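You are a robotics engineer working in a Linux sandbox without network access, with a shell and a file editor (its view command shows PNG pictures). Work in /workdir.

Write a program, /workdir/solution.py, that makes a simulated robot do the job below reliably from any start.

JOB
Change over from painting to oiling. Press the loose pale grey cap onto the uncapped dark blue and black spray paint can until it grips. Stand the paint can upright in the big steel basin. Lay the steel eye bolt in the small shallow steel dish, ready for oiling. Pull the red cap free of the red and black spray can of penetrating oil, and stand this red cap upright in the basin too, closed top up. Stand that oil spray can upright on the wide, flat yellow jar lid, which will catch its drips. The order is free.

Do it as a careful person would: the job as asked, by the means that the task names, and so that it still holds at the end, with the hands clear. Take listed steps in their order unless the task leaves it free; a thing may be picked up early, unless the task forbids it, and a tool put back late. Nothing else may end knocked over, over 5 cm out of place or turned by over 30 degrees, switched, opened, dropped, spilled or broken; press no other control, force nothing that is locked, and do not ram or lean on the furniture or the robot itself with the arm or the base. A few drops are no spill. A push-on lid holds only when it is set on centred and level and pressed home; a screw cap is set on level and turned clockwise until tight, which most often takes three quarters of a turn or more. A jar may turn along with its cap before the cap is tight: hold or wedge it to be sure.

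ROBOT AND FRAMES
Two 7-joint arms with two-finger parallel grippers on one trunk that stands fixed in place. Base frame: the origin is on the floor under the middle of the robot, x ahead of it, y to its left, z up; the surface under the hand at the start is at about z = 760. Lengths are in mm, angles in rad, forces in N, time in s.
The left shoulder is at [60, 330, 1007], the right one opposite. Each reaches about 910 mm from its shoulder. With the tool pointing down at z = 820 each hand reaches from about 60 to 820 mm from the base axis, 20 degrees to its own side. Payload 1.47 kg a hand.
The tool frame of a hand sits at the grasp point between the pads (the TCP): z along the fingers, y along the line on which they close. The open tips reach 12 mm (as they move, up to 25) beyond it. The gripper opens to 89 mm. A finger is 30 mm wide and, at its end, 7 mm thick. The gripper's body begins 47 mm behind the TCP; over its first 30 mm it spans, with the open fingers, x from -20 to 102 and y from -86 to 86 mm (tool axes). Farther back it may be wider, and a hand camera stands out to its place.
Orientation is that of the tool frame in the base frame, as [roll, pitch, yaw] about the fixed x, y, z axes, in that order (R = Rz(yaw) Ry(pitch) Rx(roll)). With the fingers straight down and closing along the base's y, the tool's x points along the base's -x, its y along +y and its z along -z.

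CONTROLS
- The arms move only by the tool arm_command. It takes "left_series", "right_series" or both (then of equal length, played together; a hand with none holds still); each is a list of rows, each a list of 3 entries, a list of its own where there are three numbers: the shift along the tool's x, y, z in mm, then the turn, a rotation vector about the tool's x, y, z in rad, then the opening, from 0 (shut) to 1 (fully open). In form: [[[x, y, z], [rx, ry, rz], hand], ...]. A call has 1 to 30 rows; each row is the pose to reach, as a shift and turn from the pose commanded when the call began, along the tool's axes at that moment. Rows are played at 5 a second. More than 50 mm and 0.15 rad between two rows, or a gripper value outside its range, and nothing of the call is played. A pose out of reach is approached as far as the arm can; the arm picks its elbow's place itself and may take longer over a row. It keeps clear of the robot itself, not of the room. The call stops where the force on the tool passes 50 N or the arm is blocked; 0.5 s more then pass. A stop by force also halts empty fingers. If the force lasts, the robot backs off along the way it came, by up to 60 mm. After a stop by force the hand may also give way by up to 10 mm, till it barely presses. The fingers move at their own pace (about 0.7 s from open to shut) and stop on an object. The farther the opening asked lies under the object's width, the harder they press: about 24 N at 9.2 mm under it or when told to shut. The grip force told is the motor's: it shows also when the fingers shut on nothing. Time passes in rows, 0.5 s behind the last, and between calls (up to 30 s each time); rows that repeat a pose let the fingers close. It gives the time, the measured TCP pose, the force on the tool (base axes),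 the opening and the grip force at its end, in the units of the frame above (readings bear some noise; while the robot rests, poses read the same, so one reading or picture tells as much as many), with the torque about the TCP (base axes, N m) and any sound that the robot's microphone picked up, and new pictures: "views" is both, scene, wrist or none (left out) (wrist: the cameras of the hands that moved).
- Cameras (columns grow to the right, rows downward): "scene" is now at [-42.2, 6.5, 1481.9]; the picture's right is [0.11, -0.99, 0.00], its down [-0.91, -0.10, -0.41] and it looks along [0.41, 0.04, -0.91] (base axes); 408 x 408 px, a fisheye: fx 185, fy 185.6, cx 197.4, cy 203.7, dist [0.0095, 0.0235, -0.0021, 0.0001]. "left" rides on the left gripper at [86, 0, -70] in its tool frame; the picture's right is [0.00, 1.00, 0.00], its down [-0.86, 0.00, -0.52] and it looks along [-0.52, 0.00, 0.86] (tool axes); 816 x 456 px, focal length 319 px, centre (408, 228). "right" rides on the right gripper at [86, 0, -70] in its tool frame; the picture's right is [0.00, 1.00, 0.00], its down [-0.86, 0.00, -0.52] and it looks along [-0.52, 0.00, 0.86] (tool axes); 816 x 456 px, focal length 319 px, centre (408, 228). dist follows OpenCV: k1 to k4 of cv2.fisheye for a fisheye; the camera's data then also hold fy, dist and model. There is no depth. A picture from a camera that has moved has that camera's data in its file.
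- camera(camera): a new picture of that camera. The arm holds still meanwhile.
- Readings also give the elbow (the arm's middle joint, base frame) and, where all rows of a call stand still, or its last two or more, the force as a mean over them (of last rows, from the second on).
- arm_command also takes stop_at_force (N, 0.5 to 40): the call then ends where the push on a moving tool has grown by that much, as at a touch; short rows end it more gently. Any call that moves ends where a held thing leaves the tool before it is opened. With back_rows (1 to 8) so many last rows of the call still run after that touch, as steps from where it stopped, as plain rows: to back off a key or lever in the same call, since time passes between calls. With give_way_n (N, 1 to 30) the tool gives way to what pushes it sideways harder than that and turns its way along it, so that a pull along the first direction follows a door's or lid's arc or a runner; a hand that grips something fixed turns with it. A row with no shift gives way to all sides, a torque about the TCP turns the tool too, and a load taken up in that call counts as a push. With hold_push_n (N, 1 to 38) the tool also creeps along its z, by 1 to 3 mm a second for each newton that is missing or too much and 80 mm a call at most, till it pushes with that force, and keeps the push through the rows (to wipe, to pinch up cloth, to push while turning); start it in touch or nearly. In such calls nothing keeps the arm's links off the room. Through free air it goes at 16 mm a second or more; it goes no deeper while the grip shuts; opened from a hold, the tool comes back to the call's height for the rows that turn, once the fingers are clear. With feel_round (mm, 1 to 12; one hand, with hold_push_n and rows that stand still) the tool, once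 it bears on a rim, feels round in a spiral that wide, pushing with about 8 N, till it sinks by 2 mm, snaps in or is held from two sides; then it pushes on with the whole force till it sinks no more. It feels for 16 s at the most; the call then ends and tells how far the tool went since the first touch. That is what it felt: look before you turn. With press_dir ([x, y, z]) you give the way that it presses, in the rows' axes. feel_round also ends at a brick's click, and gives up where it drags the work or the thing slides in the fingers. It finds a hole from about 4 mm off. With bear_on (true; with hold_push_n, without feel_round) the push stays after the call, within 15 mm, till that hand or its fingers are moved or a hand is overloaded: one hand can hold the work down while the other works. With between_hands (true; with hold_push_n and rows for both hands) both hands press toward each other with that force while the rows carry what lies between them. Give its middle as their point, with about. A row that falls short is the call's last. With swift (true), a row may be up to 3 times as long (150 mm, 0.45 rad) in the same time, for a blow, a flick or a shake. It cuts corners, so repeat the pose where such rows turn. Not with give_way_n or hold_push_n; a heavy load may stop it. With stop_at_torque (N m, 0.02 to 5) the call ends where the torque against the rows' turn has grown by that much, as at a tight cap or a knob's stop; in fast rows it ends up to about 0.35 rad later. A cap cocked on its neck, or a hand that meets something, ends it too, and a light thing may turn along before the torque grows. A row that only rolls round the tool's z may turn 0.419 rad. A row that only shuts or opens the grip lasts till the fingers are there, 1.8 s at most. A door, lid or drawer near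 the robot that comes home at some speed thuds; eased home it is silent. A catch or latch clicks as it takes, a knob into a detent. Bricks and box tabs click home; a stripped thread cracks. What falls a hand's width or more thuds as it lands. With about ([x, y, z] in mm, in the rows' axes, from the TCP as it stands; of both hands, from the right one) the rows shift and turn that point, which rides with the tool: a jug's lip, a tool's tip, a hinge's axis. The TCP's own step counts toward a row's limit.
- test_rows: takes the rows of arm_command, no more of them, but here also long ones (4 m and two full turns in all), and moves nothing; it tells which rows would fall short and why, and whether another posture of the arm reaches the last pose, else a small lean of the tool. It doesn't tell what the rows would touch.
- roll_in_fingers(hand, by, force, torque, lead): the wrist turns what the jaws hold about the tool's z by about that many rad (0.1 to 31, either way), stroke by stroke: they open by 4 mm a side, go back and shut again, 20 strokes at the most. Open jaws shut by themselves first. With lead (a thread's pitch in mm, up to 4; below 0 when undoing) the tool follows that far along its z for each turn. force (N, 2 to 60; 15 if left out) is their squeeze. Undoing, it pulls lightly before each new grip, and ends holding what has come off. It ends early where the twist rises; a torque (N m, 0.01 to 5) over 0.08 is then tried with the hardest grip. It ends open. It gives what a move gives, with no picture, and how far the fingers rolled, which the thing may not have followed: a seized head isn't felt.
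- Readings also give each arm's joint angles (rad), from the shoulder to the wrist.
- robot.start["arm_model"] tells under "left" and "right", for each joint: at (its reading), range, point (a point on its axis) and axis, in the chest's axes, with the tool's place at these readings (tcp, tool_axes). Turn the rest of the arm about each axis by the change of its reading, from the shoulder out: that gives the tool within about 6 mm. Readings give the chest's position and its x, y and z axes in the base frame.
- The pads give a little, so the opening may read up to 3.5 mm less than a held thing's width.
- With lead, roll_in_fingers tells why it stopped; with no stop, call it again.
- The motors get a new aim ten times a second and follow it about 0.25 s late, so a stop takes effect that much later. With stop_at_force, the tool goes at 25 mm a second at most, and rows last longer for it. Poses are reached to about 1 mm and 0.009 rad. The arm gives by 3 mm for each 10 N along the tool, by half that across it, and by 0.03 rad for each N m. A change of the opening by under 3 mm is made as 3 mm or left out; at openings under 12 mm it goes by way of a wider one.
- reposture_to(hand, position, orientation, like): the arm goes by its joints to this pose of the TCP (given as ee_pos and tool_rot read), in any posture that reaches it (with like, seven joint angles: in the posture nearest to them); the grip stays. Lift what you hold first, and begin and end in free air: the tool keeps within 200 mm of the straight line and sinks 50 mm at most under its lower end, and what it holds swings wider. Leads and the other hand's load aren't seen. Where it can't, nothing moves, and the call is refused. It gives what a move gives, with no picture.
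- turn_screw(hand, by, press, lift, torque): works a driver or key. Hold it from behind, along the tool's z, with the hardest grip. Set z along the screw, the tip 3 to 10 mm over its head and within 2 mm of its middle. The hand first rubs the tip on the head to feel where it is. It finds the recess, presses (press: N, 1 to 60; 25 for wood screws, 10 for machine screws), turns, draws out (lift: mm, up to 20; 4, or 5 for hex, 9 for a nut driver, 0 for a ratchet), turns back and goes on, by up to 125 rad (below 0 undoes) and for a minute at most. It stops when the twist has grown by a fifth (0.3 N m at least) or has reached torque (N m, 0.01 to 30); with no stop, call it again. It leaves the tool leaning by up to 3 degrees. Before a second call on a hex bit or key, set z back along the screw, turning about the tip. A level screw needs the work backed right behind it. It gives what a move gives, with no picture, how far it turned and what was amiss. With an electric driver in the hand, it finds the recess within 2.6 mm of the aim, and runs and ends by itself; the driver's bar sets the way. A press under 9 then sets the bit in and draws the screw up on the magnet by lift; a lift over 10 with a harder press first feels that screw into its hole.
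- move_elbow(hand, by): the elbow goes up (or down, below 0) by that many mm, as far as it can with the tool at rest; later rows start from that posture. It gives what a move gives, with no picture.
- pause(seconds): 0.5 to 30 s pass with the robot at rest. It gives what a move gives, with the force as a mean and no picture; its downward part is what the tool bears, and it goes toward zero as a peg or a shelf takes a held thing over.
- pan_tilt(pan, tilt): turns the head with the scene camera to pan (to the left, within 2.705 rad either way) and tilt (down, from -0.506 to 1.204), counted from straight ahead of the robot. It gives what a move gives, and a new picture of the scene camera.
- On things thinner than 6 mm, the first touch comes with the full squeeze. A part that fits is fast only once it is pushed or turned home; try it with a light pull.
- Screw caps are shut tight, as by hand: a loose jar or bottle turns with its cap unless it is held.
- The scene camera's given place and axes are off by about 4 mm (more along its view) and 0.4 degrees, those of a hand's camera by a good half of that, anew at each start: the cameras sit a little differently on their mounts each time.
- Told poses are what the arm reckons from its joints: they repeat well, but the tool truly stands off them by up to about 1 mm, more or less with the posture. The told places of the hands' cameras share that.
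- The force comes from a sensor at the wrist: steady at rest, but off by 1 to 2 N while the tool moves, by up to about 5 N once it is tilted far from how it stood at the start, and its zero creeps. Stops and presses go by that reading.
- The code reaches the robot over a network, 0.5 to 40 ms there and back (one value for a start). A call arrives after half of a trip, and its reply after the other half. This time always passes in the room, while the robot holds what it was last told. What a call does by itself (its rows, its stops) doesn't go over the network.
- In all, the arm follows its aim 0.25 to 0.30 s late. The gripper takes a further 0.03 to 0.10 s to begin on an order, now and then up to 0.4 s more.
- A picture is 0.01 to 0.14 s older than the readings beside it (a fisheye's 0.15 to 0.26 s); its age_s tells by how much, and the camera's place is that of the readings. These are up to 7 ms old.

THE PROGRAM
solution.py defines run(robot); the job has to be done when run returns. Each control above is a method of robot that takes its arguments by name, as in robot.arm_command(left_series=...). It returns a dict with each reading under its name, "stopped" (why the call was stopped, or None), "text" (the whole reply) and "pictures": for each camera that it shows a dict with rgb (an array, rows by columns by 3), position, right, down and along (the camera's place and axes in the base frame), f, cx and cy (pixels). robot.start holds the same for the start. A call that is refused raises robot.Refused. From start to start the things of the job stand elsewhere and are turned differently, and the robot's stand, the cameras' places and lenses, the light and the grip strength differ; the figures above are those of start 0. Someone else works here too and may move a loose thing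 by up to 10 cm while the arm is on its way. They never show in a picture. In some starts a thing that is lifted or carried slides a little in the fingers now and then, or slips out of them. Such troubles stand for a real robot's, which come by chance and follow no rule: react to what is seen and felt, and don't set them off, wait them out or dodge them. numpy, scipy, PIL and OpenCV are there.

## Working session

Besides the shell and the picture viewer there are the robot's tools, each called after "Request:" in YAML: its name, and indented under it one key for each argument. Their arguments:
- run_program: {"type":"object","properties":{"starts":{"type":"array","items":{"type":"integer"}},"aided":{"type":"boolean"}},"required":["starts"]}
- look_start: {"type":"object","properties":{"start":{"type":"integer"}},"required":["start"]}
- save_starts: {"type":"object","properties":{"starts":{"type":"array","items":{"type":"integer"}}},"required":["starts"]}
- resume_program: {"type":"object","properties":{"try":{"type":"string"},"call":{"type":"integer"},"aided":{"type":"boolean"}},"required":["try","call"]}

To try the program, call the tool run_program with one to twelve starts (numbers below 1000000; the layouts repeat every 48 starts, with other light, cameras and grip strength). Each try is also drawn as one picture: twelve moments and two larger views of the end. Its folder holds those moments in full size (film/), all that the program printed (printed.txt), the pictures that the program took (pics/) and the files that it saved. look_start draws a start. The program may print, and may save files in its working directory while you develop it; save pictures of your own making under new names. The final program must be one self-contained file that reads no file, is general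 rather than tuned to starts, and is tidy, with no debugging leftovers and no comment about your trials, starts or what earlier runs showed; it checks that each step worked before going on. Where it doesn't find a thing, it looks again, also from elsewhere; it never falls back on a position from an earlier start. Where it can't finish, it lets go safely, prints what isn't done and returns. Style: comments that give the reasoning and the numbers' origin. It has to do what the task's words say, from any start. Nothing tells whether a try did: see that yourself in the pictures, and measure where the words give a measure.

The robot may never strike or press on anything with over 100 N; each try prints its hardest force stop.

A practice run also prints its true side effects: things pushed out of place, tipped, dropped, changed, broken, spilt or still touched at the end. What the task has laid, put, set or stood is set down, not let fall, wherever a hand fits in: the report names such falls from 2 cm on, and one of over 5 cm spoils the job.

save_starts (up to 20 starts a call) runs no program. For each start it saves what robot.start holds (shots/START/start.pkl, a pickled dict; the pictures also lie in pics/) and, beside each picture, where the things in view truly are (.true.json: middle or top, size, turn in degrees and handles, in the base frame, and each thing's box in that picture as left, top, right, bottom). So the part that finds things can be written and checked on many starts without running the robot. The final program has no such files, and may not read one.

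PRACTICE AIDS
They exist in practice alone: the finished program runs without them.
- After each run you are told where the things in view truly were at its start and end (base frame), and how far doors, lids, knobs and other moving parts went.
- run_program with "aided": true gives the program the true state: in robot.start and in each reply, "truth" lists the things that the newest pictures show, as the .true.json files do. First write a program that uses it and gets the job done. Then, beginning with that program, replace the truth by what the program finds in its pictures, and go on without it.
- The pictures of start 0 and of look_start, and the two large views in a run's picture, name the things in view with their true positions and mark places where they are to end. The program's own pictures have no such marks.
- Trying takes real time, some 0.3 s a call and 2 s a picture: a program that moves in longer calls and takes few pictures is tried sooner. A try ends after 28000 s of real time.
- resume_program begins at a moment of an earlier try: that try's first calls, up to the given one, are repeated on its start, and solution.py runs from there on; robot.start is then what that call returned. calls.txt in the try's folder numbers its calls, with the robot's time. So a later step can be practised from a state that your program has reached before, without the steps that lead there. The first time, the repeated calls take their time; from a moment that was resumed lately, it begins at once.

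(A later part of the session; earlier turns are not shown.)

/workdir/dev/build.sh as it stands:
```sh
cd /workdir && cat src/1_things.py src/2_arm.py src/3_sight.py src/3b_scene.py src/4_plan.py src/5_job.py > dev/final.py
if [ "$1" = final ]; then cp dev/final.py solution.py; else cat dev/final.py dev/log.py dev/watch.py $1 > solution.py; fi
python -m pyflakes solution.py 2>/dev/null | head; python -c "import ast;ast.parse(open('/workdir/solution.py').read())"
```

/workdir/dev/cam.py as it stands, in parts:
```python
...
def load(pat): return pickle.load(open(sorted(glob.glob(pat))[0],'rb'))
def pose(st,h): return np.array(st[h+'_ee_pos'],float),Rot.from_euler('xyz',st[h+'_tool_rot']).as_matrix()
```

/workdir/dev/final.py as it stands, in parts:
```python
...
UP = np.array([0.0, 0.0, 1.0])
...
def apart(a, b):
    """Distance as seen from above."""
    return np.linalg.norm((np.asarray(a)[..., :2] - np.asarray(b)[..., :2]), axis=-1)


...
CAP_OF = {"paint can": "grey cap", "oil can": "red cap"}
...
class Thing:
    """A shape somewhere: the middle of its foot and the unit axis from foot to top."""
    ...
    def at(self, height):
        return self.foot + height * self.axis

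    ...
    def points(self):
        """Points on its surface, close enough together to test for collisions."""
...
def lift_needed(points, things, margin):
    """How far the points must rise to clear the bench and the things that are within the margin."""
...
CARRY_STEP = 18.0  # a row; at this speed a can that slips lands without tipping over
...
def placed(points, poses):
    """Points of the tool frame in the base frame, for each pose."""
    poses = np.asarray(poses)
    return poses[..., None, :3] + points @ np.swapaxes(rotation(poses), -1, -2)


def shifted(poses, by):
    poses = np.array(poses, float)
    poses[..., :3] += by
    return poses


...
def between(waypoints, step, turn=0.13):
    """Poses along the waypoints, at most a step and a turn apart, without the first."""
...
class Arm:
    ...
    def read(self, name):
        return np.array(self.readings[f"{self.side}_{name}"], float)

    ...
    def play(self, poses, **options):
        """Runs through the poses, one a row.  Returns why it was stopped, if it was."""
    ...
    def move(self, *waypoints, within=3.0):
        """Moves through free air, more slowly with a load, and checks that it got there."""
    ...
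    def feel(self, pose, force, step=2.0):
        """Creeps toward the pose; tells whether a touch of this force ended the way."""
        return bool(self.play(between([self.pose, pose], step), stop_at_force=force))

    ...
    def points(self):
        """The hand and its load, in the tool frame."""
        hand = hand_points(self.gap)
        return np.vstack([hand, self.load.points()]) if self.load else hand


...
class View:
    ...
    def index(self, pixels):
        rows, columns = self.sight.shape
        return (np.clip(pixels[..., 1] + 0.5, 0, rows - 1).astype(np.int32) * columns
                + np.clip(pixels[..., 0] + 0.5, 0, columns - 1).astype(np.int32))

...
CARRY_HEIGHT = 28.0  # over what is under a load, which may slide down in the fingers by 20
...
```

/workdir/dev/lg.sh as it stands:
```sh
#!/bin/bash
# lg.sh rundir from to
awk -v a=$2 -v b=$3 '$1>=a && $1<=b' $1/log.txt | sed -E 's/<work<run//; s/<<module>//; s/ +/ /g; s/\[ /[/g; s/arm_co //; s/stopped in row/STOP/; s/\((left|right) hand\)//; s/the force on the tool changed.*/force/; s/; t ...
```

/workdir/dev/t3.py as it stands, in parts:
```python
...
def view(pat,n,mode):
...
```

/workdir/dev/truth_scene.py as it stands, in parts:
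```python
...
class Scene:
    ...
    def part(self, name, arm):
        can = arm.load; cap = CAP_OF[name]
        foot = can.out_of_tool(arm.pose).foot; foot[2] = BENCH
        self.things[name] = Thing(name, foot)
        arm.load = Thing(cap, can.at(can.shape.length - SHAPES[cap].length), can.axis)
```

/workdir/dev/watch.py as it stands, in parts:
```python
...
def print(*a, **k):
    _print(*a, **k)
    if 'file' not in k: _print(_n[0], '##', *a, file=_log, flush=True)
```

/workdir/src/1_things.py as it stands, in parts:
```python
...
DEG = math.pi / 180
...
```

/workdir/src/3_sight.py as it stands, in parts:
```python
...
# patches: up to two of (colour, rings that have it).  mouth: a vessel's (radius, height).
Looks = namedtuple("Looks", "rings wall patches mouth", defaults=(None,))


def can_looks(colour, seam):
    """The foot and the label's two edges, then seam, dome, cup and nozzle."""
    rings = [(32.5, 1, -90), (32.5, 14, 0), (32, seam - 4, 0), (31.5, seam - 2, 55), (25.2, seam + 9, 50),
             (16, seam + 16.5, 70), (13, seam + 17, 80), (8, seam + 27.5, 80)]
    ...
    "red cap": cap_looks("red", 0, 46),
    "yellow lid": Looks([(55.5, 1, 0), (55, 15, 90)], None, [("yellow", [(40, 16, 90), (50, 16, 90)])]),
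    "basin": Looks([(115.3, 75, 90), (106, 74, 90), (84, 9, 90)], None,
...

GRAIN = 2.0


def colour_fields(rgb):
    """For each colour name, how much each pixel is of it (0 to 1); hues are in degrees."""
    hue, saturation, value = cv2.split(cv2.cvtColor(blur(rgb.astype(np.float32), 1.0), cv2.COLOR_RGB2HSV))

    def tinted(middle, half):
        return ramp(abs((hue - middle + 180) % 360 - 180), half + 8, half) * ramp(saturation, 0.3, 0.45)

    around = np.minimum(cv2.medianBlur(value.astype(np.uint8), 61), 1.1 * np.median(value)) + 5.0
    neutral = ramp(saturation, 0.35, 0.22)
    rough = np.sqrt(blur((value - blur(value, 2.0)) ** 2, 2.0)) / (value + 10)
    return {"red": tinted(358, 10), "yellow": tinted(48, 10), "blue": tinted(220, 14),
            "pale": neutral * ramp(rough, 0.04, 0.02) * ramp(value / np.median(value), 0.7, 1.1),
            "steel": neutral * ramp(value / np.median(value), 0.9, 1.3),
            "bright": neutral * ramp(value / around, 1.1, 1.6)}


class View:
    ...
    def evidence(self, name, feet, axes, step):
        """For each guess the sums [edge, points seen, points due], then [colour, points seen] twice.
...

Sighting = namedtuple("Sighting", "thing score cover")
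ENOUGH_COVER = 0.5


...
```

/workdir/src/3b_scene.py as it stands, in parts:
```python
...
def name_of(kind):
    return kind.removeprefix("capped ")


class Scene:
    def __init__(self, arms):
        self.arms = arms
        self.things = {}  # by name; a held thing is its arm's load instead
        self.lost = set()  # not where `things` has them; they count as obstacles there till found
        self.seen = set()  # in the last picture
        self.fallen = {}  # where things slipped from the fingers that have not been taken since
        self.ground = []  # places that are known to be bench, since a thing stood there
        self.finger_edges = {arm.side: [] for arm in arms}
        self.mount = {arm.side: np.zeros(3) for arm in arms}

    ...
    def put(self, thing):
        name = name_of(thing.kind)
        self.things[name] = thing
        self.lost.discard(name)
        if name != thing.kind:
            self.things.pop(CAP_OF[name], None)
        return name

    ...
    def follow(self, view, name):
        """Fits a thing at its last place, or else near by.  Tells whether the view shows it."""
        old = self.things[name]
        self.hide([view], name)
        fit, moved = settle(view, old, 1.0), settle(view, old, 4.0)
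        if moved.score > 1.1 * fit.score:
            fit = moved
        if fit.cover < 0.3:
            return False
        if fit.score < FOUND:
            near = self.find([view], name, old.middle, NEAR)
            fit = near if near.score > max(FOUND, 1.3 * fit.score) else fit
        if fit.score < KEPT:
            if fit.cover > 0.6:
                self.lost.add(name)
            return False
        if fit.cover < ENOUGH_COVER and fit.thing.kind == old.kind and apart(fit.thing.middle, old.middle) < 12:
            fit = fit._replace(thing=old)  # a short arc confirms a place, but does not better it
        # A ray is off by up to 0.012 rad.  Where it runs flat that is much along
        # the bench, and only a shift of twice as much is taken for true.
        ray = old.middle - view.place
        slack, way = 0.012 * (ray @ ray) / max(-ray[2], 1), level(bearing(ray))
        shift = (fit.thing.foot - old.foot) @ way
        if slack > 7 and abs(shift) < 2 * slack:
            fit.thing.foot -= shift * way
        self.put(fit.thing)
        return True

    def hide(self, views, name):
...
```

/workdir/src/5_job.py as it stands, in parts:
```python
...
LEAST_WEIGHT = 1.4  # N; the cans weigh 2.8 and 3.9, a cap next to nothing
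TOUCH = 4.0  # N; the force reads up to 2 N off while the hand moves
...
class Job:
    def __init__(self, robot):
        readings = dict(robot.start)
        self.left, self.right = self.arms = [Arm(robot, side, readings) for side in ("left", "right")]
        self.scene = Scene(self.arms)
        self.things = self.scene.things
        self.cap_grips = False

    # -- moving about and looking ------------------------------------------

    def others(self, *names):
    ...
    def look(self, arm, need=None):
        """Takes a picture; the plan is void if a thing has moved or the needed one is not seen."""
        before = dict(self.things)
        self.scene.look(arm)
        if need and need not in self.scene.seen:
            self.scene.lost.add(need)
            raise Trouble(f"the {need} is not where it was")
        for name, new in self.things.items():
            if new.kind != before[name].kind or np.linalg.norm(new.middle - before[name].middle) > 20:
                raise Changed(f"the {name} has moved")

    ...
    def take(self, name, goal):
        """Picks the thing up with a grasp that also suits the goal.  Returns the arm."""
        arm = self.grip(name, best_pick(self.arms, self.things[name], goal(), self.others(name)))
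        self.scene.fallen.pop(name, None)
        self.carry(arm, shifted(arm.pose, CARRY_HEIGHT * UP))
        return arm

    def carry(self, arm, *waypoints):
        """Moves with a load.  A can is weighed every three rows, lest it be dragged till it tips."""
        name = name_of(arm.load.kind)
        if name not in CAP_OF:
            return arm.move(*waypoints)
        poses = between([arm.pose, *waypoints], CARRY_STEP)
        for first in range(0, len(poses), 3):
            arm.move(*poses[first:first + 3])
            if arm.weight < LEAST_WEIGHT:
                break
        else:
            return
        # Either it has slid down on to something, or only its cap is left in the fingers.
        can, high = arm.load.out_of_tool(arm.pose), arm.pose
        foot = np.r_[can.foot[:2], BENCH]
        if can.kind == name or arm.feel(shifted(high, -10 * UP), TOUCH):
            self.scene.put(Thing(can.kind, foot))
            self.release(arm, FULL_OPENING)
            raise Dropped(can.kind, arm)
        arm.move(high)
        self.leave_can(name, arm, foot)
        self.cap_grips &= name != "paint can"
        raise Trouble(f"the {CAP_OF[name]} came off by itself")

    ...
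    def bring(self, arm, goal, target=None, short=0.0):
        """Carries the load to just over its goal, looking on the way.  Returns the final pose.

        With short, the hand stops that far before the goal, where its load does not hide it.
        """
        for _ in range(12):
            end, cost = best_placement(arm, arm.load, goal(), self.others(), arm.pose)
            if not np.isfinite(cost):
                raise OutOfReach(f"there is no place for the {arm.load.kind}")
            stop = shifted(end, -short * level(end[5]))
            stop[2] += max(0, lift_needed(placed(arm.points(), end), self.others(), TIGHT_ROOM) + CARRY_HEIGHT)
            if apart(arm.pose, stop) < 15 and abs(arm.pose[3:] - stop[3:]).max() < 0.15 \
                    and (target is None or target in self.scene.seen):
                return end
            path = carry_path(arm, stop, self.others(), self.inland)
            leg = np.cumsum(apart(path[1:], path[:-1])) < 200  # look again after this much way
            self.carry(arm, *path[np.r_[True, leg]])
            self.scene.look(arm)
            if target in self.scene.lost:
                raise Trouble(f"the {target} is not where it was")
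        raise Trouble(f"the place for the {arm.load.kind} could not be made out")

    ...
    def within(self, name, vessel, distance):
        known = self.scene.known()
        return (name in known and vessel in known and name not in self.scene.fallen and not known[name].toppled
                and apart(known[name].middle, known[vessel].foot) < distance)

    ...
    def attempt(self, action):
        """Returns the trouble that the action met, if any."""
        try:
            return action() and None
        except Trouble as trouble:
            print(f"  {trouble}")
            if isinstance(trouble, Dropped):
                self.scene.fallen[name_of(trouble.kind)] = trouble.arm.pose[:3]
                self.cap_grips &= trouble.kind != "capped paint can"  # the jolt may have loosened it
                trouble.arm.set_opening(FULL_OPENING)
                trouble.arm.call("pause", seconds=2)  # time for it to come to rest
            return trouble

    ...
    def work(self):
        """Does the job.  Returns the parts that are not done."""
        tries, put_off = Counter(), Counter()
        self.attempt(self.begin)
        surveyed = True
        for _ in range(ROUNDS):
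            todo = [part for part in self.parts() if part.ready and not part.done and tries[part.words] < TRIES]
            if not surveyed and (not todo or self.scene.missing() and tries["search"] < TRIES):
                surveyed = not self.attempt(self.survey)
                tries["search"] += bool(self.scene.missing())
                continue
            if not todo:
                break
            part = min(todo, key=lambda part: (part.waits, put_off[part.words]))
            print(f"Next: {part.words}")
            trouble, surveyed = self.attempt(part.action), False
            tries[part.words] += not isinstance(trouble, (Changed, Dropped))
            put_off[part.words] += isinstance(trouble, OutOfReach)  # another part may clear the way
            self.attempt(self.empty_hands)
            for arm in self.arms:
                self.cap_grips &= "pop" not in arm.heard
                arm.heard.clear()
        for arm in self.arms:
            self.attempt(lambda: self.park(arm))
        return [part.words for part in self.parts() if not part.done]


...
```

```bash
cd /workdir; python - <<'E'
import pickle
for k in (29,30,31,33,36,40,42,45,48,50,52,54,56,58,60):
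    d=pickle.load(open(f'runs/024_start31/v{k:03d}.pkl','rb')); T=d['truth']
    print(k,[(n,T[n]['centre'],T[n].get('size')) for n in ('paint can','grey cap') if n in T])
E
dev/lg.sh runs/024_start31 186 232 170 | grep -v camera | grep -v "^[0-9]* V"
```

```text
29 [('paint can', [538.0, 95.0, 849.0], [66.0, 66.0, 179.0]), ('grey cap', [538.0, 95.0, 933.0], [66.0, 66.0, 51.0])]
30 [('paint can', [548.0, 42.0, 849.0], [66.0, 66.0, 179.0]), ('grey cap', [543.0, 19.0, 932.0], [66.0, 66.0, 51.0])]
31 [('paint can', [548.0, 42.0, 849.0], [66.0, 66.0, 179.0]), ('grey cap', [543.0, 19.0, 932.0], [66.0, 66.0, 51.0])]
33 [('paint can', [548.0, 42.0, 849.0], [66.0, 66.0, 179.0]), ('grey cap', [541.0, 19.0, 932.0], [66.0, 66.0, 51.0])]
36 [('paint can', [548.0, 42.0, 849.0], [66.0, 66.0, 179.0]), ('grey cap', [543.0, 19.0, 932.0], [66.0, 66.0, 51.0])]
40 [('paint can', [548.0, 42.0, 849.0], [66.0, 66.0, 179.0]), ('grey cap', [543.0, 19.0, 932.0], [66.0, 66.0, 51.0])]
42 [('paint can', [548.0, 42.0, 849.0], [66.0, 66.0, 179.0]), ('grey cap', [543.0, 19.0, 932.0], [66.0, 66.0, 51.0])]
45 [('paint can', [548.0, 42.0, 849.0], [66.0, 66.0, 179.0]), ('grey cap', [543.0, 19.0, 932.0], [66.0, 66.0, 51.0])]
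48 [('paint can', [548.0, 42.0, 849.0], [66.0, 66.0, 179.0]), ('grey cap', [547.0, 18.0, 932.0], [66.0, 66.0, 51.0])]
50 [('paint can', [548.0, 42.0, 849.0], [66.0, 66.0, 179.0]), ('grey cap', [547.0, 18.0, 932.0], [66.0, 66.0, 51.0])]
52 [('paint can', [548.0, 42.0, 849.0], [66.0, 66.0, 179.0]), ('grey cap', [547.0, 18.0, 932.0], [66.0, 66.0, 51.0])]
54 [('paint can', [548.0, 42.0, 849.0], [66.0, 66.0, 179.0]), ('grey cap', [547.0, 18.0, 932.0], [66.0, 66.0, 51.0])]
56 [('paint can', [548.0, 42.0, 849.0], [66.0, 66.0, 179.0])]
58 [('paint can', [548.0, 42.0, 849.0], [66.0, 66.0, 179.0]), ('grey cap', [547.0, 18.0, 932.0], [66.0, 66.0, 51.0])]
60 [('paint can', [548.0, 42.0, 849.0], [66.0, 66.0, 179.0]), ('grey cap', [547.0, 18.0, 932.0], [66.0, 66.0, 51.0])]
187 t282.0 l 1 move<approach<press_cap_home<attempt [530.3 24.1 987.5] [-0. 20. -30.] F [-0.1 0. 0. ] gap 88.8 0.1 - 
188 t282.9 l 1 move<approach<press_cap_home<attempt [532.4 25. 987.9] [0. 20. -30.] F [0.1 0.1 -0.2] gap 88.8 0.1 - 
189 t285.6 l 11 feel<approach<press_cap_home<attempt [547.9 16.3 939.2] [0. 20. -30.] F [0. 0.2 0.2] gap 88.8 0.1 - 
191 t287.3 l 3 move<approach<press_cap_home<attempt [519.9 32.7 1028.7] [0. 20. -30.] F [0.1 0.4 0.1] gap 88.8 0.2 - 
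191 ## the paint can is not where it was
192 t289.2 l 7 move<travel<survey<attempt [500.3 219.9 1140.1] [0. 35. -0.] F [0.7 0.7 0.1] gap 88.8 0.1 - 
193 FIND paint can 130.0 1 ('capped paint can', array([550.7, 42.5, 760. ]), array([0., 0., 1.])) 0.35 cpu0.1
194 t290.4 l 1 move<park<travel<survey [499.8 220. 1140.8] [-0. 30. -0.] F [-0.2 0.5 -0.2] gap 88.8 0.0 - 
195 t292.1 l repost 0 reposture<park<travel<survey<attempt [420.4 520.1 1139.9] [-0. 30. -0.] F [0. 0.6 -0.2] gap 88.8 0.1 - 
196 t295.0 r 8 move<travel<survey<attempt [499.7 -220.5 1139. ] [-0. 35. 0.] F [0. -0.5 -1. ] gap 88.8 0.0 - 
197 FIND paint can 300 2 ('capped paint can', array([365.2, -162. , 793. ]), array([-0.8, 0.5, 0. ])) 0.25 cpu5.4
197 FIND paint can 750 2 None 0.00 cpu1.9
198 t303.5 r 1 move<park<travel<survey [499.8 -220.4 1138.7] [-0. 30. 0.] F [0. -0.3 -0.9] gap 88.4 0.1 - 
199 t305.0 r repost 0 reposture<park<travel<survey<attempt [419.7 -521.8 1139.5] [-0. 30. 0.] F [0. -0.5 -1. ] gap 88.4 0.0 - 
200 t308.7 l 12 move<travel<survey<attempt [380.1 60.6 1089.8] [-0. 20. 0.] F [0.3 0.5 -0.3] gap 88.8 0.0 - 
202 t310.1 l 2 move<park<travel<survey [379.6 61.2 1140.5] [-0. 30. 0.] F [0.4 0.8 0.3] gap 88.8 0.0 - 
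203 t312.7 l repost 0 reposture<park<travel<survey<attempt [420.8 519.7 1140.8] [-0. 30. -0.] F [0.3 0.7 0. ] gap 88.8 0.0 - 
204 t315.7 r 12 move<travel<survey<attempt [380.4 -60.8 1090.1] [-0. 20. 0.] F [0. -0.1 -0.4] gap 88.4 0.0 - 
205 FIND paint can 300 4 ('capped paint can', array([550.8, 42.7, 760. ]), array([0., 0., 1.])) 0.22 cpu11.4
205 FIND paint can 750 4 None 0.00 cpu3.6
206 t332.7 r 2 move<park<travel<survey [380.8 -59.8 1139.2] [-0. 30. 0.] F [-0.2 -0.5 -0.7] gap 88.8 0.1 - 
207 t335.3 r repost 0 reposture<park<travel<survey<attempt [420.6 -519.6 1140.5] [0. 30. -0.] F [0. -0.4 -0.9] gap 88.4 0.1 - 
208 t339.2 l 13 move<travel<survey<attempt [649.5 80.9 1090.2] [0. 30. -0.] F [0.3 0.5 -0.1] gap 88.8 0.1 - 
210 t341.3 l 2 move<park<travel<survey [649.8 79.2 1139.9] [-0. 30. -0.] F [0.6 0.2 0.1] gap 88.8 0.1 - 
211 t343.8 l repost 0 reposture<park<travel<survey<attempt [419.6 520.3 1140.2] [-0. 30. 0.] F [0.8 0.3 -0.3] gap 88.8 0.1 - 
212 t347.7 r 13 move<travel<survey<attempt [650. -80.9 1090.6] [0. 30. 0.] F [-0.1 -0.6 -1. ] gap 88.4 0.1 - 
213 FIND paint can 300 6 ('capped paint can', array([550.8, 42.7, 760. ]), array([0., 0., 1.])) 0.21 cpu15.1
213 FIND paint can 750 6 ('capped paint can', array([550. , 42.5, 760. ]), array([0., 0., 1.])) 0.21 cpu4.8
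214 t369.7 r 2 move<park<travel<survey [650.2 -79.8 1140.5] [0. 30. 0.] F [0.2 -0.7 -1. ] gap 88.8 0.1 - 
215 t372.1 r repost 0 reposture<park<travel<survey<attempt [419.7 -520. 1140.3] [0. 30. -0.] F [0.1 -0.6 -0.7] gap 88.8 0.1 - 
216 t373.3 l 3 move<travel<survey<attempt [470.2 449.7 1089.8] [0. 25. 0.] F [0.4 -0.1 -0.2] gap 88.8 0.0 - 
218 t374.4 l 2 move<park<travel<survey [470.1 450.6 1139. ] [-0. 30. 0.] F [0.4 0.6 -0.4] gap 88.8 0.0 - 
219 t375.3 l repost 0 reposture<park<travel<survey<attempt [420.2 519.8 1139.8] [-0. 30. 0.] F [0.1 0.3 0. ] gap 88.8 0.0 - 
220 t376.5 r 3 move<travel<survey<attempt [469.6 -450.1 1089.9] [-0. 25. -0.] F [-0.1 -0.7 -0.5] gap 88.8 0.1 - 
221 ## Next: press the grey cap home
222 t377.7 r 2 move<park<travel<approach [470.3 -449.4 1140. ] [0. 30. -0.] F [0.1 -0.9 -1.1] gap 88.4 0.1 - 
223 t378.6 r repost 0 reposture<park<travel<approach<press_cap_home [419.9 -520.4 1139.9] [0. 30. -0.] F [-0.2 -0.8 -0.8] gap 88.4 0.1 - 
224 t381.9 l 13 move<travel<approach<press_cap_home [520.1 58.3 1028.6] [0. 20. -30.] F [0.5 -0.2 0. ] gap 88.8 0.1 - 
225 t382.7 l 1 move<approach<press_cap_home<attempt [520. 58.2 1028.3] [0. 20. -30.] F [0.5 0. 0.1] gap 88.8 0.1 - 
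226 ## the paint can has moved
226 ## Next: press the grey cap home
227 t383.9 l 1 move<travel<approach<press_cap_home [521.5 33. 1028.9] [0. 20. -30.] F [0.4 -0.5 0.2] gap 88.8 0.1 - 
228 t384.6 l 1 move<approach<press_cap_home<attempt [521.4 33.2 1028.9] [0. 20. -30.] F [0.1 -0.3 0.2] gap 88.8 0.0 - 
230 t385.7 l 1 move<approach<press_cap_home<attempt [531.7 24.3 995.7] [0. 20. -30.] F [0.3 -0.3 -0.1] gap 88.8 0.1 - 
232 t386.7 l 1 move<approach<press_cap_home<attempt [527.1 20.9 987.3] [-0. 20. -30.] F [0.3 0.1 0.1] gap 88.8 0.0 - 
```

```bash
cd /workdir; grep -h "changed" runs/024_start31/calls.txt | head -2 | cut -c1-300; python - <<'E'
p='src/3_sight.py'; s=open(p).read()
s=s.replace('''    "yellow lid": Looks(''','''    # A cap as a vessel.  Its mouth is taken too small, to leave out the gloss round a closed top.
    "open grey cap": Looks([(31, 2, 90)], None, [("pale", [(10, 2, 90)])], (29, 51)),
    "open red cap": Looks([(31, 2, 90)], None, [("red", [(10, 2, 90)])], (29, 46)),
    "yellow lid": Looks(''')
s=s.replace('''Sighting = namedtuple("Sighting", "thing score cover")
ENOUGH_COVER = 0.5
''','''def right_way_round(view, cap):
    """A cap looks much the same from both ends, but through its mouth the edge of its floor shows."""
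    ray = view.place - cap.middle
    ends = [cap, Thing(cap.kind, cap.at(cap.shape.length), -cap.axis)]
    top_nearer, mouth_nearer = ends if ray @ cap.axis > 0 else ends[::-1]
    edge, seen = view.evidence(f"open {cap.kind}", top_nearer.foot[None], top_nearer.axis, 2.0)[0, :2]
    if seen < 12 or np.linalg.norm(ray) > 260:  # from farther off that edge merges with the rim
        return cap
    return mouth_nearer if edge / seen > 0.32 else top_nearer  # a mouth gives over 0.45, a top under 0.2
''')
s=s.replace('''Looks = namedtuple("Looks", "rings wall patches mouth", defaults=(None,))
''','''Looks = namedtuple("Looks", "rings wall patches mouth", defaults=(None,))
# score: 0 to 1.  cover: the part of the thing's outline that the picture shows.
Sighting = namedtuple("Sighting", "thing score cover")
ENOUGH_COVER = 0.5
GRAIN = 2.0  # a change of this many levels a pixel may be mere noise
''')
s=s.replace('''GRAIN = 2.0


def colour''','''def colour''')
open(p,'w').write(s)

p='src/3b_scene.py'; s=open(p).read()
s=s.replace("        self.fallen = {}  # where things slipped from the fingers that have not been taken since\n","        self.fallen = {}  # where things slipped from the fingers; only these may have toppled\n")
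s=s.replace('''        self.put(fit.thing)
        return True
''','''        self.put(right_way_round(view, fit.thing) if name in self.fallen and name in CAP_OF.values() else fit.thing)
        return True
''')
open(p,'w').write(s)

p='src/5_job.py'; s=open(p).read()
s=s.replace("        self.cap_grips = False\n\n","        self.cap_grips = False\n        self.unplaced = set()  # wherever these fell, they are yet to be set down by hand\n\n",1)
s=s.replace("        self.scene.fallen.pop(name, None)\n","        self.unplaced.discard(name)\n")
s=s.replace("name not in self.scene.fallen and","name not in self.unplaced and")
s=s.replace("                self.scene.fallen[name_of(trouble.kind)] = trouble.arm.pose[:3]\n","                self.unplaced.add(name_of(trouble.kind))\n                self.scene.fallen[name_of(trouble.kind)] = trouble.arm.pose[:3]\n")
s=s.replace('''            if new.kind != before[name].kind or np.linalg.norm(new.middle - before[name].middle) > 20:''','''            if new.kind != before[name].kind or np.linalg.norm(new.foot - before[name].foot) > 20:''')
s=s.replace('''        """Moves with a load.  A can is weighed every three rows, lest it be dragged till it tips."""''','''        """Moves with a load.  A can that slides down would be dragged till it tips, so its weight is watched."""''')
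s=s.replace('''            arm.move(*poses[first:first + 3])
            if arm.weight < LEAST_WEIGHT:
''','''            stopped = arm.play(poses[first:first + 3], stop_at_force=TOUCH / 2)
            if stopped and arm.weight > LEAST_WEIGHT:
                arm.move(poses[first:first + 3][-1])
            if arm.weight < LEAST_WEIGHT:
''')
s=s.replace('''        if can.kind == name or arm.feel(shifted(high, -10 * UP), TOUCH):''','''        if can.kind == name or "pop" not in arm.heard and arm.feel(shifted(high, -10 * UP), TOUCH):''')
open(p,'w').write(s)
E
sed -i 's/\[:90\]/[:130]/' dev/log.py; sh dev/build.sh
```

```text
(no output)
```

Request:
run_program:
  starts: [31,36]
  aided: true

```text
start 31: the program ran to its end; ended at 864 s after 749 calls; force stops 0; side effects: none; picture: runs/025_start31/film.png
truly, at the start (base frame, mm): spray can middle [538.0, 95.0, 849.0], turned -138.0 degrees; steel basin middle [620.0, -230.0, 797.0], turned -90.0 degrees; eye bolt middle [606.0, 250.0, 764.0], turned -164.0 degrees; steel parts dish middle [545.0, 456.0, 781.0], turned -5.0 degrees; penetrating oil can middle [707.0, 143.0, 841.0], turned 113.0 degrees; lid middle [707.0, 143.0, 913.0], turned 113.0 degrees; yellow jar lid middle [730.0, 350.0, 768.0], turned -90.0 degrees; lid middle [550.0, 0.0, 786.0], turned -90.0 degrees
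truly, at the end (base frame, mm): spray can middle [538.0, 95.0, 849.0], turned -138.0 degrees; steel basin middle [620.0, -230.0, 797.0], turned -90.0 degrees; eye bolt middle [606.0, 250.0, 764.0], turned -164.0 degrees; steel parts dish middle [545.0, 456.0, 781.0], turned -5.0 degrees; penetrating oil can middle [704.0, 171.0, 841.0], turned 121.0 degrees; lid middle [661.0, -219.0, 787.0], turned 73.0 degrees; yellow jar lid middle [730.0, 350.0, 768.0], turned -90.0 degrees
truly, parts that move: top middle drawer unit drawer slides from 0 (shut) to 455 (open) mm: 0 at the start, 0 to 0 on the way, 0 at the end; second middle drawer unit drawer slides from 0 (shut) to 455 (open) mm: 0 at the start, 0 to 0 on the way, 0 at the end; green motor shaft turns from 0 (shut) to 360 (open) degrees: -0 at the start, -0 to -0 on the way, -0 at the end; blue pliers handle turns from 0 (shut) to 32 (open) degrees: 0 at the start, 0 to 0 on the way, 0 at the end; red pliers handle turns from 0 (shut) to 32 (open) degrees: -0 at the start, -0 to -0 on the way, -0 at the end
 can on the yellow lid
  the oil can slipped from the fingers
Next: stand the oil can on the yellow lid
  the oil can slipped from the fingers
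Next: stand the oil can on the yellow lid
  the oil can slipped from the fingers
Next: stand the oil can on the yellow lid
  the oil can slipped from the fingers
Next: stand the oil can on the yellow lid
  the oil can slipped from the fingers
Next: stand the oil can on the yellow lid
  the oil can slipped from the fingers
Next: stand the oil can on the yellow lid
  the oil can slipped from the fingers
Next: stand the oil can on the yellow lid
  the oil can slipped from the fingers
Next: stand the oil can on the yellow lid
  the oil can slipped from the fingers
Next: stand the oil can on the yellow lid
  the oil can slipped from the fingers
Next: stand the oil can on the yellow lid
  the oil can slipped from the fingers
Next: stand the oil can on the yellow lid
  the oil can slipped from the fingers
Next: stand the oil can on the yellow lid
  the oil can slipped from the fingers
Next: stand the oil can on the yellow lid
  the oil can slipped from the fingers
Next: stand the oil can on the yellow lid
  the oil can slipped from the fingers
Next: stand the oil can on the yellow lid
  the oil can slipped from the fingers
Next: stand the oil can on the yellow lid
  the oil can slipped from the fingers
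Next: stand the oil can on the yellow lid
  the oil can slipped from the fingers
Next: stand the oil can on the yellow lid
  the oil can slipped from the fingers
Next: stand the oil can on the yellow lid
  the oil can slipped from the fingers
Next: stand the oil can on the yellow lid
  the oil can slipped from the fingers
Next: stand the oil can on the yellow lid
  the oil can slipped from the fingers
Next: stand the oil can on the yellow lid
  the oil can slipped from the fingers
Next: stand the oil can on the yellow lid
  the oil can slipped from the fingers
Next: stand the oil can on the yellow lid
  the oil can slipped from the fingers
Next: stand the oil can on the yellow lid
  the oil can slipped from the fingers
Next: stand the oil can on the yellow lid
  the oil can slipped from the fingers
Next: stand the oil can on the yellow lid
  the oil can slipped from the fingers
Next: stand the oil can on the yellow lid
  the oil can slipped from the fingers
Not done: stand the oil can on the yellow lid; set the grey cap on the paint can; press the grey cap home; stand the paint can in the basin; lay the eye bolt in the dish

start 36: the program ran to its end; ended at 957 s after 782 calls; force stops 0; side effects: none; picture: runs/025_start36/film.png
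truly, at the start (base frame, mm): spray can middle [676.0, 41.0, 849.0], turned 22.0 degrees; steel basin middle [570.0, -280.0, 797.0], turned -90.0 degrees; eye bolt middle [562.0, 73.0, 764.0], turned -43.0 degrees; steel parts dish middle [473.0, 409.0, 781.0], turned 111.0 degrees; penetrating oil can middle [778.0, 120.0, 841.0], turned 27.0 degrees; lid middle [778.0, 120.0, 913.0], turned 27.0 degrees; yellow jar lid middle [680.0, 300.0, 768.0], turned -90.0 degrees; lid middle [500.0, -50.0, 786.0], turned -90.0 degrees
truly, at the end (base frame, mm): spray can middle [676.0, 41.0, 849.0], turned 22.0 degrees; steel basin middle [570.0, -280.0, 797.0], turned -90.0 degrees; eye bolt middle [562.0, 73.0, 764.0], turned -43.0 degrees; steel parts dish middle [473.0, 409.0, 781.0], turned 111.0 degrees; penetrating oil can middle [761.0, 121.0, 841.0], turned 26.0 degrees; lid middle [761.0, 121.0, 913.0], turned 26.0 degrees; yellow jar lid middle [680.0, 300.0, 768.0], turned -90.0 degrees
truly, parts that move: green motor shaft turns from 0 (shut) to 360 (open) degrees: -0 at the start, -0 to -0 on the way, -0 at the end; top middle drawer unit drawer slides from 0 (shut) to 455 (open) mm: 0 at the start, 0 to 0 on the way, 0 at the end
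oil can
  the capped oil can slipped from the fingers
Next: pull the red cap off the oil can
  the capped oil can slipped from the fingers
Next: pull the red cap off the oil can
  the capped oil can slipped from the fingers
Next: pull the red cap off the oil can
  the capped oil can slipped from the fingers
Next: pull the red cap off the oil can
  the capped oil can slipped from the fingers
Next: pull the red cap off the oil can
  the capped oil can slipped from the fingers
Next: pull the red cap off the oil can
  the capped oil can slipped from the fingers
Next: pull the red cap off the oil can
  the capped oil can slipped from the fingers
Next: pull the red cap off the oil can
  the capped oil can slipped from the fingers
Next: pull the red cap off the oil can
  the capped oil can slipped from the fingers
Next: pull the red cap off the oil can
  the capped oil can slipped from the fingers
Next: pull the red cap off the oil can
  the capped oil can slipped from the fingers
Next: pull the red cap off the oil can
  the capped oil can slipped from the fingers
Next: pull the red cap off the oil can
  the capped oil can slipped from the fingers
Next: pull the red cap off the oil can
  the capped oil can slipped from the fingers
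Next: pull the red cap off the oil can
  the capped oil can slipped from the fingers
Next: pull the red cap off the oil can
  the capped oil can slipped from the fingers
Next: pull the red cap off the oil can
  the capped oil can slipped from the fingers
Next: pull the red cap off the oil can
  the capped oil can slipped from the fingers
Next: pull the red cap off the oil can
  the capped oil can slipped from the fingers
Next: pull the red cap off the oil can
  the capped oil can slipped from the fingers
Next: pull the red cap off the oil can
  the capped oil can slipped from the fingers
Next: pull the red cap off the oil can
  the capped oil can slipped from the fingers
Next: pull the red cap off the oil can
  the capped oil can slipped from the fingers
Next: pull the red cap off the oil can
  the capped oil can slipped from the fingers
Next: pull the red cap off the oil can
  the capped oil can slipped from the fingers
Next: pull the red cap off the oil can
  the capped oil can slipped from the fingers
Not done: pull the red cap off the oil can; stand the red cap in the basin; stand the oil can on the yellow lid; set the grey cap on the paint can; press the grey cap home; stand the paint can in the basin; lay the eye bolt in the dish
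```

```bash
cd /workdir; grep -E "carry" runs/025_start31/log.txt | grep "oil can" | head -6 | sed -E 's/ +/ /g' | cut -c1-290
```

```text
57 t97.3 l arm_co 2 carry<take<transfer<stand_on_lid [705.6 143.2 882.7] [ -0. 20. -15.] F [-1. 0.4 -0.1] gap 66.0 27.8 oil can stopped in row 1 (left hand): the force on the tool changed by as much as was asked; the commanded pose now lies on the row's line
73 t113.3 l arm_co 2 carry<take<transfer<stand_on_lid [706.4 143.4 883.3] [ -0. 20. -15.] F [-0.9 0.2 -0.4] gap 66.0 27.8 oil can stopped in row 1 (left hand): the force on the tool changed by as much as was asked; the commanded pose now lies on the row's line
87 t128.1 l arm_co 2 carry<take<transfer<stand_on_lid [705.3 144.9 883.2] [ 0. 20. -15.] F [-0.9 0.4 0. ] gap 66.0 27.7 oil can stopped in row 1 (left hand): the force on the tool changed by as much as was asked; the commanded pose now lies on the row's line
102 t145.2 l arm_co 2 carry<take<transfer<stand_on_lid [705.5 145.3 884.3] [ 0. 20. -15.] F [-0.8 0.3 -0.1] gap 66.0 27.9 oil can stopped in row 1 (left hand): the force on the tool changed by as much as was asked; the commanded pose now lies on the row's line
116 t161.6 l arm_co 2 carry<take<transfer<stand_on_lid [705.2 145.2 883.2] [ -0. 20. -15.] F [0.1 0.2 0. ] gap 66.0 27.8 oil can stopped in row 1 (left hand): the force on the tool changed by as much as was asked; the commanded pose now lies on the row's line
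130 t176.3 l arm_co 2 carry<take<transfer<stand_on_lid [706.2 145.7 883.3] [ -0. 20. -15.] F [-0.2 0.2 0. ] gap 66.0 28.3 oil can stopped in row 1 (left hand): the force on the tool changed by as much as was asked; the commanded pose now lies on the row's line
```

```bash
cd /workdir; python - <<'E'
p='src/5_job.py'; s=open(p).read()
s=s.replace('''            stopped = arm.play(poses[first:first + 3], stop_at_force=TOUCH / 2)
            if stopped and arm.weight > LEAST_WEIGHT:
                arm.move(poses[first:first + 3][-1])
            if arm.weight < LEAST_WEIGHT:
''','''            rows = poses[first:first + 3]
            sideways = apart(arm.pose, rows[-1]) > 5
            if not sideways or arm.play(rows, stop_at_force=TOUCH / 2) and arm.weight > LEAST_WEIGHT:
                arm.move(rows[-1])
            if arm.weight < LEAST_WEIGHT:
''')
s=s.replace("tries[part.words] += not isinstance(trouble, (Changed, Dropped))","tries[part.words] += 0.5 if isinstance(trouble, (Changed, Dropped)) else 1")
open(p,'w').write(s)
E
sh dev/build.sh
```

```text
(no output)
```

Request:
run_program:
  starts: [31]
  aided: true

```text
start 31: the program ran to its end; ended at 245 s after 162 calls; force stops 0; side effects: none; picture: runs/026_start31/film.png
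truly, at the start (base frame, mm): spray can middle [538.0, 95.0, 849.0], turned -138.0 degrees; steel basin middle [620.0, -230.0, 797.0], turned -90.0 degrees; eye bolt middle [606.0, 250.0, 764.0], turned -164.0 degrees; steel parts dish middle [545.0, 456.0, 781.0], turned -5.0 degrees; penetrating oil can middle [707.0, 143.0, 841.0], turned 113.0 degrees; lid middle [707.0, 143.0, 913.0], turned 113.0 degrees; yellow jar lid middle [730.0, 350.0, 768.0], turned -90.0 degrees; lid middle [550.0, 0.0, 786.0], turned -90.0 degrees
truly, at the end (base frame, mm): spray can middle [580.0, -218.0, 853.0], turned -167.0 degrees; steel basin middle [620.0, -230.0, 797.0], turned -90.0 degrees; eye bolt middle [547.0, 457.0, 778.0], turned -165.0 degrees; steel parts dish middle [545.0, 456.0, 781.0], turned -5.0 degrees; penetrating oil can middle [731.0, 350.0, 857.0], turned 128.0 degrees; lid middle [662.0, -220.0, 787.0], turned 73.0 degrees; yellow jar lid middle [730.0, 350.0, 768.0], turned -90.0 degrees; lid middle [580.0, -218.0, 937.0], turned -120.0 degrees
truly, parts that move: top middle drawer unit drawer slides from 0 (shut) to 455 (open) mm: 0 at the start, 0 to 0 on the way, 0 at the end; second middle drawer unit drawer slides from 0 (shut) to 455 (open) mm: 0 at the start, 0 to 0 on the way, 0 at the end; green motor shaft turns from 0 (shut) to 360 (open) degrees: -0 at the start, -0 to -0 on the way, -0 at the end; blue pliers handle turns from 0 (shut) to 32 (open) degrees: 0 at the start, 0 to 0 on the way, 0 at the end; red pliers handle turns from 0 (shut) to 32 (open) degrees: -0 at the start, -0 to -0 on the way, -0 at the end; third middle drawer unit drawer slides from 0 (shut) to 455 (open) mm: 0 at the start, 0 to 0 on the way, 0 at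 the end; parts case latch turns from 0 (shut) to 90 (open) degrees: -0 at the start, -0 to -0 on the way, -0 at the end; top left drawer unit drawer slides from 0 (shut) to 455 (open) mm: 0 at the start, 0 to 0 on the way, 0 at the end
Next: pull the red cap off the oil can
Next: stand the oil can on the yellow lid
Next: set the grey cap on the paint can
Next: stand the paint can in the basin
Next: lay the eye bolt in the dish
The job is done.
```

```bash
cd /workdir; grep -E "carry" runs/026_start31/log.txt | grep " can" | sed -E 's/ +/ /g; s/stopped in row/STOP/; s/\(.*//' | cut -c1-150; grep "LOAD" runs/026_start31/log.txt | sed -E 's/.*LOAD/LOAD/' | tr '\n' ';'; grep -E "^(5[89]|6[0-9]) " runs/026_start31/calls.txt | head -3 | cut -c1-300
```

```text
56 t100.3 l arm_co 2 move<carry<take<transfer [707.4 143.8 910.6] [ 0. 20. -15.] F [-0.1 0.1 -3.1] gap 66.0 28.2 oil can 
57 t102.3 l arm_co 3 carry<bring<set_down<transfer [710.4 173.7 912.5] [ -0. 20. -13.] F [-0.3 0.1 -3.2] gap 66.0 28.3 oil can 
58 t104.6 l arm_co 3 carry<bring<set_down<transfer [715.8 217.9 912.3] [ -0. 20. -10.] F [-0.5 0.5 -3.2] gap 66.0 28.1 oil can 
59 t106.6 l arm_co 3 carry<bring<set_down<transfer [718.4 246.8 928.1] [ 0. 20. -8.] F [-0.3 0.3 -3.1] gap 66.0 28.0 oil can 
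60 t109.0 l arm_co 3 carry<bring<set_down<transfer [724.5 291.5 928.5] [-0. 20. -4.] F [-0.4 0.8 -2.9] gap 66.0 27.5 oil can 
61 t111.4 l arm_co 3 carry<bring<set_down<transfer [729.6 334.9 928.7] [-0. 20. -1.] F [-0.4 0.7 -3.1] gap 66.0 28.5 oil can 
63 t113.0 l arm_co 3 carry<bring<set_down<transfer [731. 352. 928.9] [-0. 20. -0.] F [-0.2 0.1 -2.9] gap 66.0 27.7 oil can 
109 t169.7 r arm_co 2 move<carry<take<transfer [537.5 95. 966.9] [ 0. 20. 45.] F [-0.9 -0.1 -4.2] gap 66.0 28.0 capped paint can 
110 t171.8 r arm_co 3 carry<bring<set_down<transfer [541.3 66.3 967.3] [ 0. 20. 42.] F [-1. 0. -4.2] gap 66.0 27.9 capped paint can 
111 t174.0 r arm_co 3 carry<bring<set_down<transfer [546.6 24.8 967. ] [ 0. 20. 38.] F [-0.6 0.1 -4.1] gap 66.0 27.9 capped paint can 
112 t176.3 r arm_co 3 carry<bring<set_down<transfer [552.8 -18.2 966.7] [ 0. 20. 34.] F [-0.6 0. -4.2] gap 66.0 28.1 capped paint can 
113 t178.5 r arm_co 3 carry<bring<set_down<transfer [ 555.4 -38.5 1003.3] [ 0. 20. 32.] F [-0.8 -0.1 -4.3] gap 66.0 27.8 capped paint can 
114 t180.8 r arm_co 3 carry<bring<set_down<transfer [ 557.7 -60.2 1042.1] [ 0. 20. 30.] F [-0.5 -0.3 -4.4] gap 66.0 27.7 capped paint can 
115 t183.1 r arm_co 3 carry<bring<set_down<transfer [ 563.9 -102.5 1042.6] [ 0. 20. 26.] F [-0.6 0. -4.5] gap 66.0 27.5 capped paint can 
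117 t185.1 r arm_co 3 carry<bring<set_down<transfer [ 567. -125.7 1042. ] [ 0. 20. 24.] F [-0.5 -0.1 -4.4] gap 66.0 28.4 capped paint can 
118 t187.0 r arm_co 3 carry<bring<set_down<transfer [ 570.8 -159.8 1042.3] [ 0. 20. 20.] F [-0.5 -0.1 -4.5] gap 66.0 27.5 capped paint can 
119 t188.9 r arm_co 3 carry<bring<set_down<transfer [ 576.2 -194.1 1041.9] [ 0. 20. 17.] F [-0.4 -0.2 -4.5] gap 66.0 27.4 capped paint can 
120 t190.3 r arm_co 2 carry<bring<set_down<transfer [ 578.9 -216.4 1042.4] [ 0. 20. 15.] F [-0.5 -0.1 -4.5] gap 66.0 27.9 capped paint can 
LOAD [-1.5 -0.9 -1.2] tilt 0.1 ;LOAD [-1.4 -0.4 -0.8] tilt 0.3 ;LOAD [-1.7 -1.1 -0.8] tilt 0.2 ;LOAD [-0.9 -0.6 -0.3] tilt 0.4 ;LOAD [-1.4 -0.6 -0.7] tilt 0.5 ;LOAD [-0.7 -0.1 -0.3] tilt 0.5 ;LOAD [-1.2  0.1  0.4] tilt 0.0 ;LOAD [-1.5 -0.2 -0.1] tilt 0.1 ;LOAD [-0.6 -0.5 -0.1] tilt 0.0 ;LOAD [-0.8  0.2 -1. ] tilt 0.2 ;LOAD [-0.7  0.4 -0.8] tilt 0.2 ;LOAD [-1.6  0.3 -0.3] tilt 90.0 ;LOAD [-1.2 -0.2  0.6] tilt 90.0 ;LOAD [-1.6 -0.5  0. ] tilt 90.0 ;58 104.6 s arm_command
59 106.6 s arm_command
60 109.0 s arm_command
```

```bash
cd /workdir; cat > dev/scen2.py <<'E'
def run(robot):
    r = dict(robot.start); print(r['right_ee_pos'], r['right_contact_force'])
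    c, s = math.cos(20 * DEG), math.sin(20 * DEG)
    rows = [[[8 * i * c, 0, 8 * i * s], [0, 0, 0], (54 if i < 3 else 72) / 89] for i in range(1, 9)]
    r = robot.arm_command(right_series=rows, stop_at_force=2.0)
    print(r['text'][:600])
E
cat src/1_things.py dev/scen2.py > solution.py
```

```text
(no output)
```

Request:
resume_program:
  try: "026_start31"
  call: 110
  aided: true

```text
start 31: the program ran to its end; ended at 173 s after 1 calls; force stops 0; side effects: none; picture: runs/027_start31/film.png
truly, at the start (base frame, mm): spray can middle [538.0, 95.0, 849.0], turned -138.0 degrees; steel basin middle [620.0, -230.0, 797.0], turned -90.0 degrees; eye bolt middle [606.0, 250.0, 764.0], turned -164.0 degrees; steel parts dish middle [545.0, 456.0, 781.0], turned -5.0 degrees; penetrating oil can middle [707.0, 143.0, 841.0], turned 113.0 degrees; lid middle [707.0, 143.0, 913.0], turned 113.0 degrees; yellow jar lid middle [730.0, 350.0, 768.0], turned -90.0 degrees; lid middle [550.0, 0.0, 786.0], turned -90.0 degrees
truly, at the end (base frame, mm): spray can middle [555.0, 79.0, 849.0], turned -140.0 degrees; steel basin middle [620.0, -230.0, 797.0], turned -90.0 degrees; eye bolt middle [606.0, 250.0, 764.0], turned -164.0 degrees; steel parts dish middle [545.0, 456.0, 781.0], turned -5.0 degrees; penetrating oil can middle [731.0, 350.0, 857.0], turned 128.0 degrees; lid middle [662.0, -220.0, 787.0], turned 73.0 degrees; yellow jar lid middle [730.0, 350.0, 768.0], turned -90.0 degrees; lid middle [555.0, 79.0, 933.0], turned -93.0 degrees; top middle drawer unit drawer middle [700.0, 28.0, 627.0], slid to 0.0 (shut 0.0, open 455.0); brown rag middle [917.0, 0.0, 774.0], its own corners [[850.0, 93.0, 761.0], [846.0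, -57.0, 761.0], [964.0, -51.0, 761.0], [997.0, 15.0, 761.0]], 45% lying open
truly, parts that move: top middle drawer unit drawer slides from 0 (shut) to 455 (open) mm: 0 at the start, 0 to 0 on the way, 0 at the end; second middle drawer unit drawer slides from 0 (shut) to 455 (open) mm: 0 at the start, 0 to 0 on the way, 0 at the end; green motor shaft turns from 0 (shut) to 360 (open) degrees: -0 at the start, -0 to -0 on the way, -0 at the end; blue pliers handle turns from 0 (shut) to 32 (open) degrees: 0 at the start, 0 to 0 on the way, 0 at the end; red pliers handle turns from 0 (shut) to 32 (open) degrees: -0 at the start, -0 to -0 on the way, -0 at the end
[541.1, 66.5, 967.3] [-1.0, 0.0, -4.2]
time_s: 173.3
left_ee_pos: [419.9, 520.3, 1140.3]
left_tool_rot: [-3.138, -0.522, -0.004]
left_contact_force: [0.2, 0.5, 0.0]
left_ft_torque: [-0.08, 0.01, -0.01]
left_finger_gap: 88.8
left_grip_force: 0.1
left_joint angles: [-0.614, -0.572, -0.014, 2.239, 0.332, 1.063, -0.733]
left_elbow: [-33.9, 265.1, 1281.9]
right_ee_pos: [553.7, 78.1, 967.6]
right_tool_rot: [-3.14, -0.346, 0.738]
right_contact_force: [-0.7, -0.2, -0.2]
right_ft_torque: [0.05, -0.11, -0.01]
right_finger_gap: 72.0
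right_grip_force: 0.0
right_joint angles: [0.094, 0.422, 0.691, 1.709, -0.356, 0.775, 0.171]
right_elbow: [212.
```

```bash
cd /workdir; python - <<'E'
p='src/5_job.py'; s=open(p).read()
a=s.index("        self.carry(arm, shifted(arm.pose, CARRY_HEIGHT * UP))"); b=s.index("        # Either it has slid down on to something")
s=s[:a]+'''        arm.move(shifted(arm.pose, CARRY_HEIGHT * UP))
        self.weigh(arm)
        return arm

    def carry(self, arm, path):
        """Moves with a load.  A can that slid down on to the bench would be dragged till it
        tips, so while one hangs low it goes slowly and a change in its weight stops the move."""
        if name_of(arm.load.kind) not in CAP_OF:
            return arm.move(*path)
        poses = between([arm.pose, *path], CARRY_STEP)
        low = lift_needed(placed(arm.points(), poses), [], 0) > -2 * CARRY_HEIGHT
        for run in np.split(np.arange(len(poses)), np.flatnonzero(np.diff(low)) + 1):
            if not low[run[0]]:
                arm.move(*poses[run])
            elif arm.play(poses[run], stop_at_force=TOUCH / 2):
                break
        self.weigh(arm)

    def weigh(self, arm):
        """Checks that a can still hangs in the fingers."""
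        name = name_of(arm.load.kind)
        if name not in CAP_OF or arm.weight > LEAST_WEIGHT:
            return
'''+s[b:]
s=s.replace("self.carry(arm, *path[np.r_[True, leg]])","self.carry(arm, path[np.r_[True, leg]])")
open(p,'w').write(s)
E
sh dev/build.sh
```

```text
(no output)
```

Request:
resume_program:
  try: "024_start36"
  call: 97
  aided: true

```text
start 36: the program ran to its end; ended at 359 s after 140 calls; force stops 0; side effects: none; picture: runs/028_start36/film.png
truly, at the start (base frame, mm): spray can middle [676.0, 41.0, 849.0], turned 22.0 degrees; steel basin middle [570.0, -280.0, 797.0], turned -90.0 degrees; eye bolt middle [562.0, 73.0, 764.0], turned -43.0 degrees; steel parts dish middle [473.0, 409.0, 781.0], turned 111.0 degrees; penetrating oil can middle [778.0, 120.0, 841.0], turned 27.0 degrees; lid middle [778.0, 120.0, 913.0], turned 27.0 degrees; yellow jar lid middle [680.0, 300.0, 768.0], turned -90.0 degrees; lid middle [500.0, -50.0, 786.0], turned -90.0 degrees
truly, at the end (base frame, mm): spray can middle [676.0, 41.0, 849.0], turned 22.0 degrees; steel basin middle [570.0, -280.0, 797.0], turned -90.0 degrees; eye bolt middle [476.0, 409.0, 778.0], turned 0.0 degrees; steel parts dish middle [473.0, 409.0, 781.0], turned 111.0 degrees; penetrating oil can middle [682.0, 299.0, 857.0], turned 42.0 degrees; lid middle [610.0, -270.0, 787.0], turned -43.0 degrees; yellow jar lid middle [680.0, 300.0, 768.0], turned -90.0 degrees
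truly, parts that move: green motor shaft turns from 0 (shut) to 360 (open) degrees: -0 at the start, -0 to -0 on the way, -0 at the end; top middle drawer unit drawer slides from 0 (shut) to 455 (open) mm: 0 at the start, 0 to 0 on the way, 0 at the end; second middle drawer unit drawer slides from 0 (shut) to 455 (open) mm: 0 at the start, 0 to 0 on the way, 0 at the end; blue pliers handle turns from 0 (shut) to 32 (open) degrees: 0 at the start, 0 to 0 on the way, 0 at the end; red pliers handle turns from 0 (shut) to 32 (open) degrees: -0 at the start, -0 to -0 on the way, -0 at the end; third middle drawer unit drawer slides from 0 (shut) to 455 (open) mm: 0 at the start, 0 to 0 on the way, 0 at the end; top left drawer unit drawer slides from 0 (shut) to 455 (open) mm: 0 at the start, 0 to 0 on the way, 0 at the end
Next: set the grey cap on the paint can
  the grey cap slipped from the fingers
Next: stand the grey cap up again
  the grey cap is not where it was
Next: stand the grey cap up again
  the grey cap is not where it was
Next: stand the grey cap up again
  the grey cap is not where it was
Next: stand the grey cap up again
  the grey cap is not where it was
Next: stand the grey cap up again
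  the grey cap is not where it was
Next: stand the grey cap up again
  the grey cap is not where it was
Next: lay the eye bolt in the dish
Not done: stand the grey cap up again; set the grey cap on the paint can; press the grey cap home; stand the paint can in the basin
```

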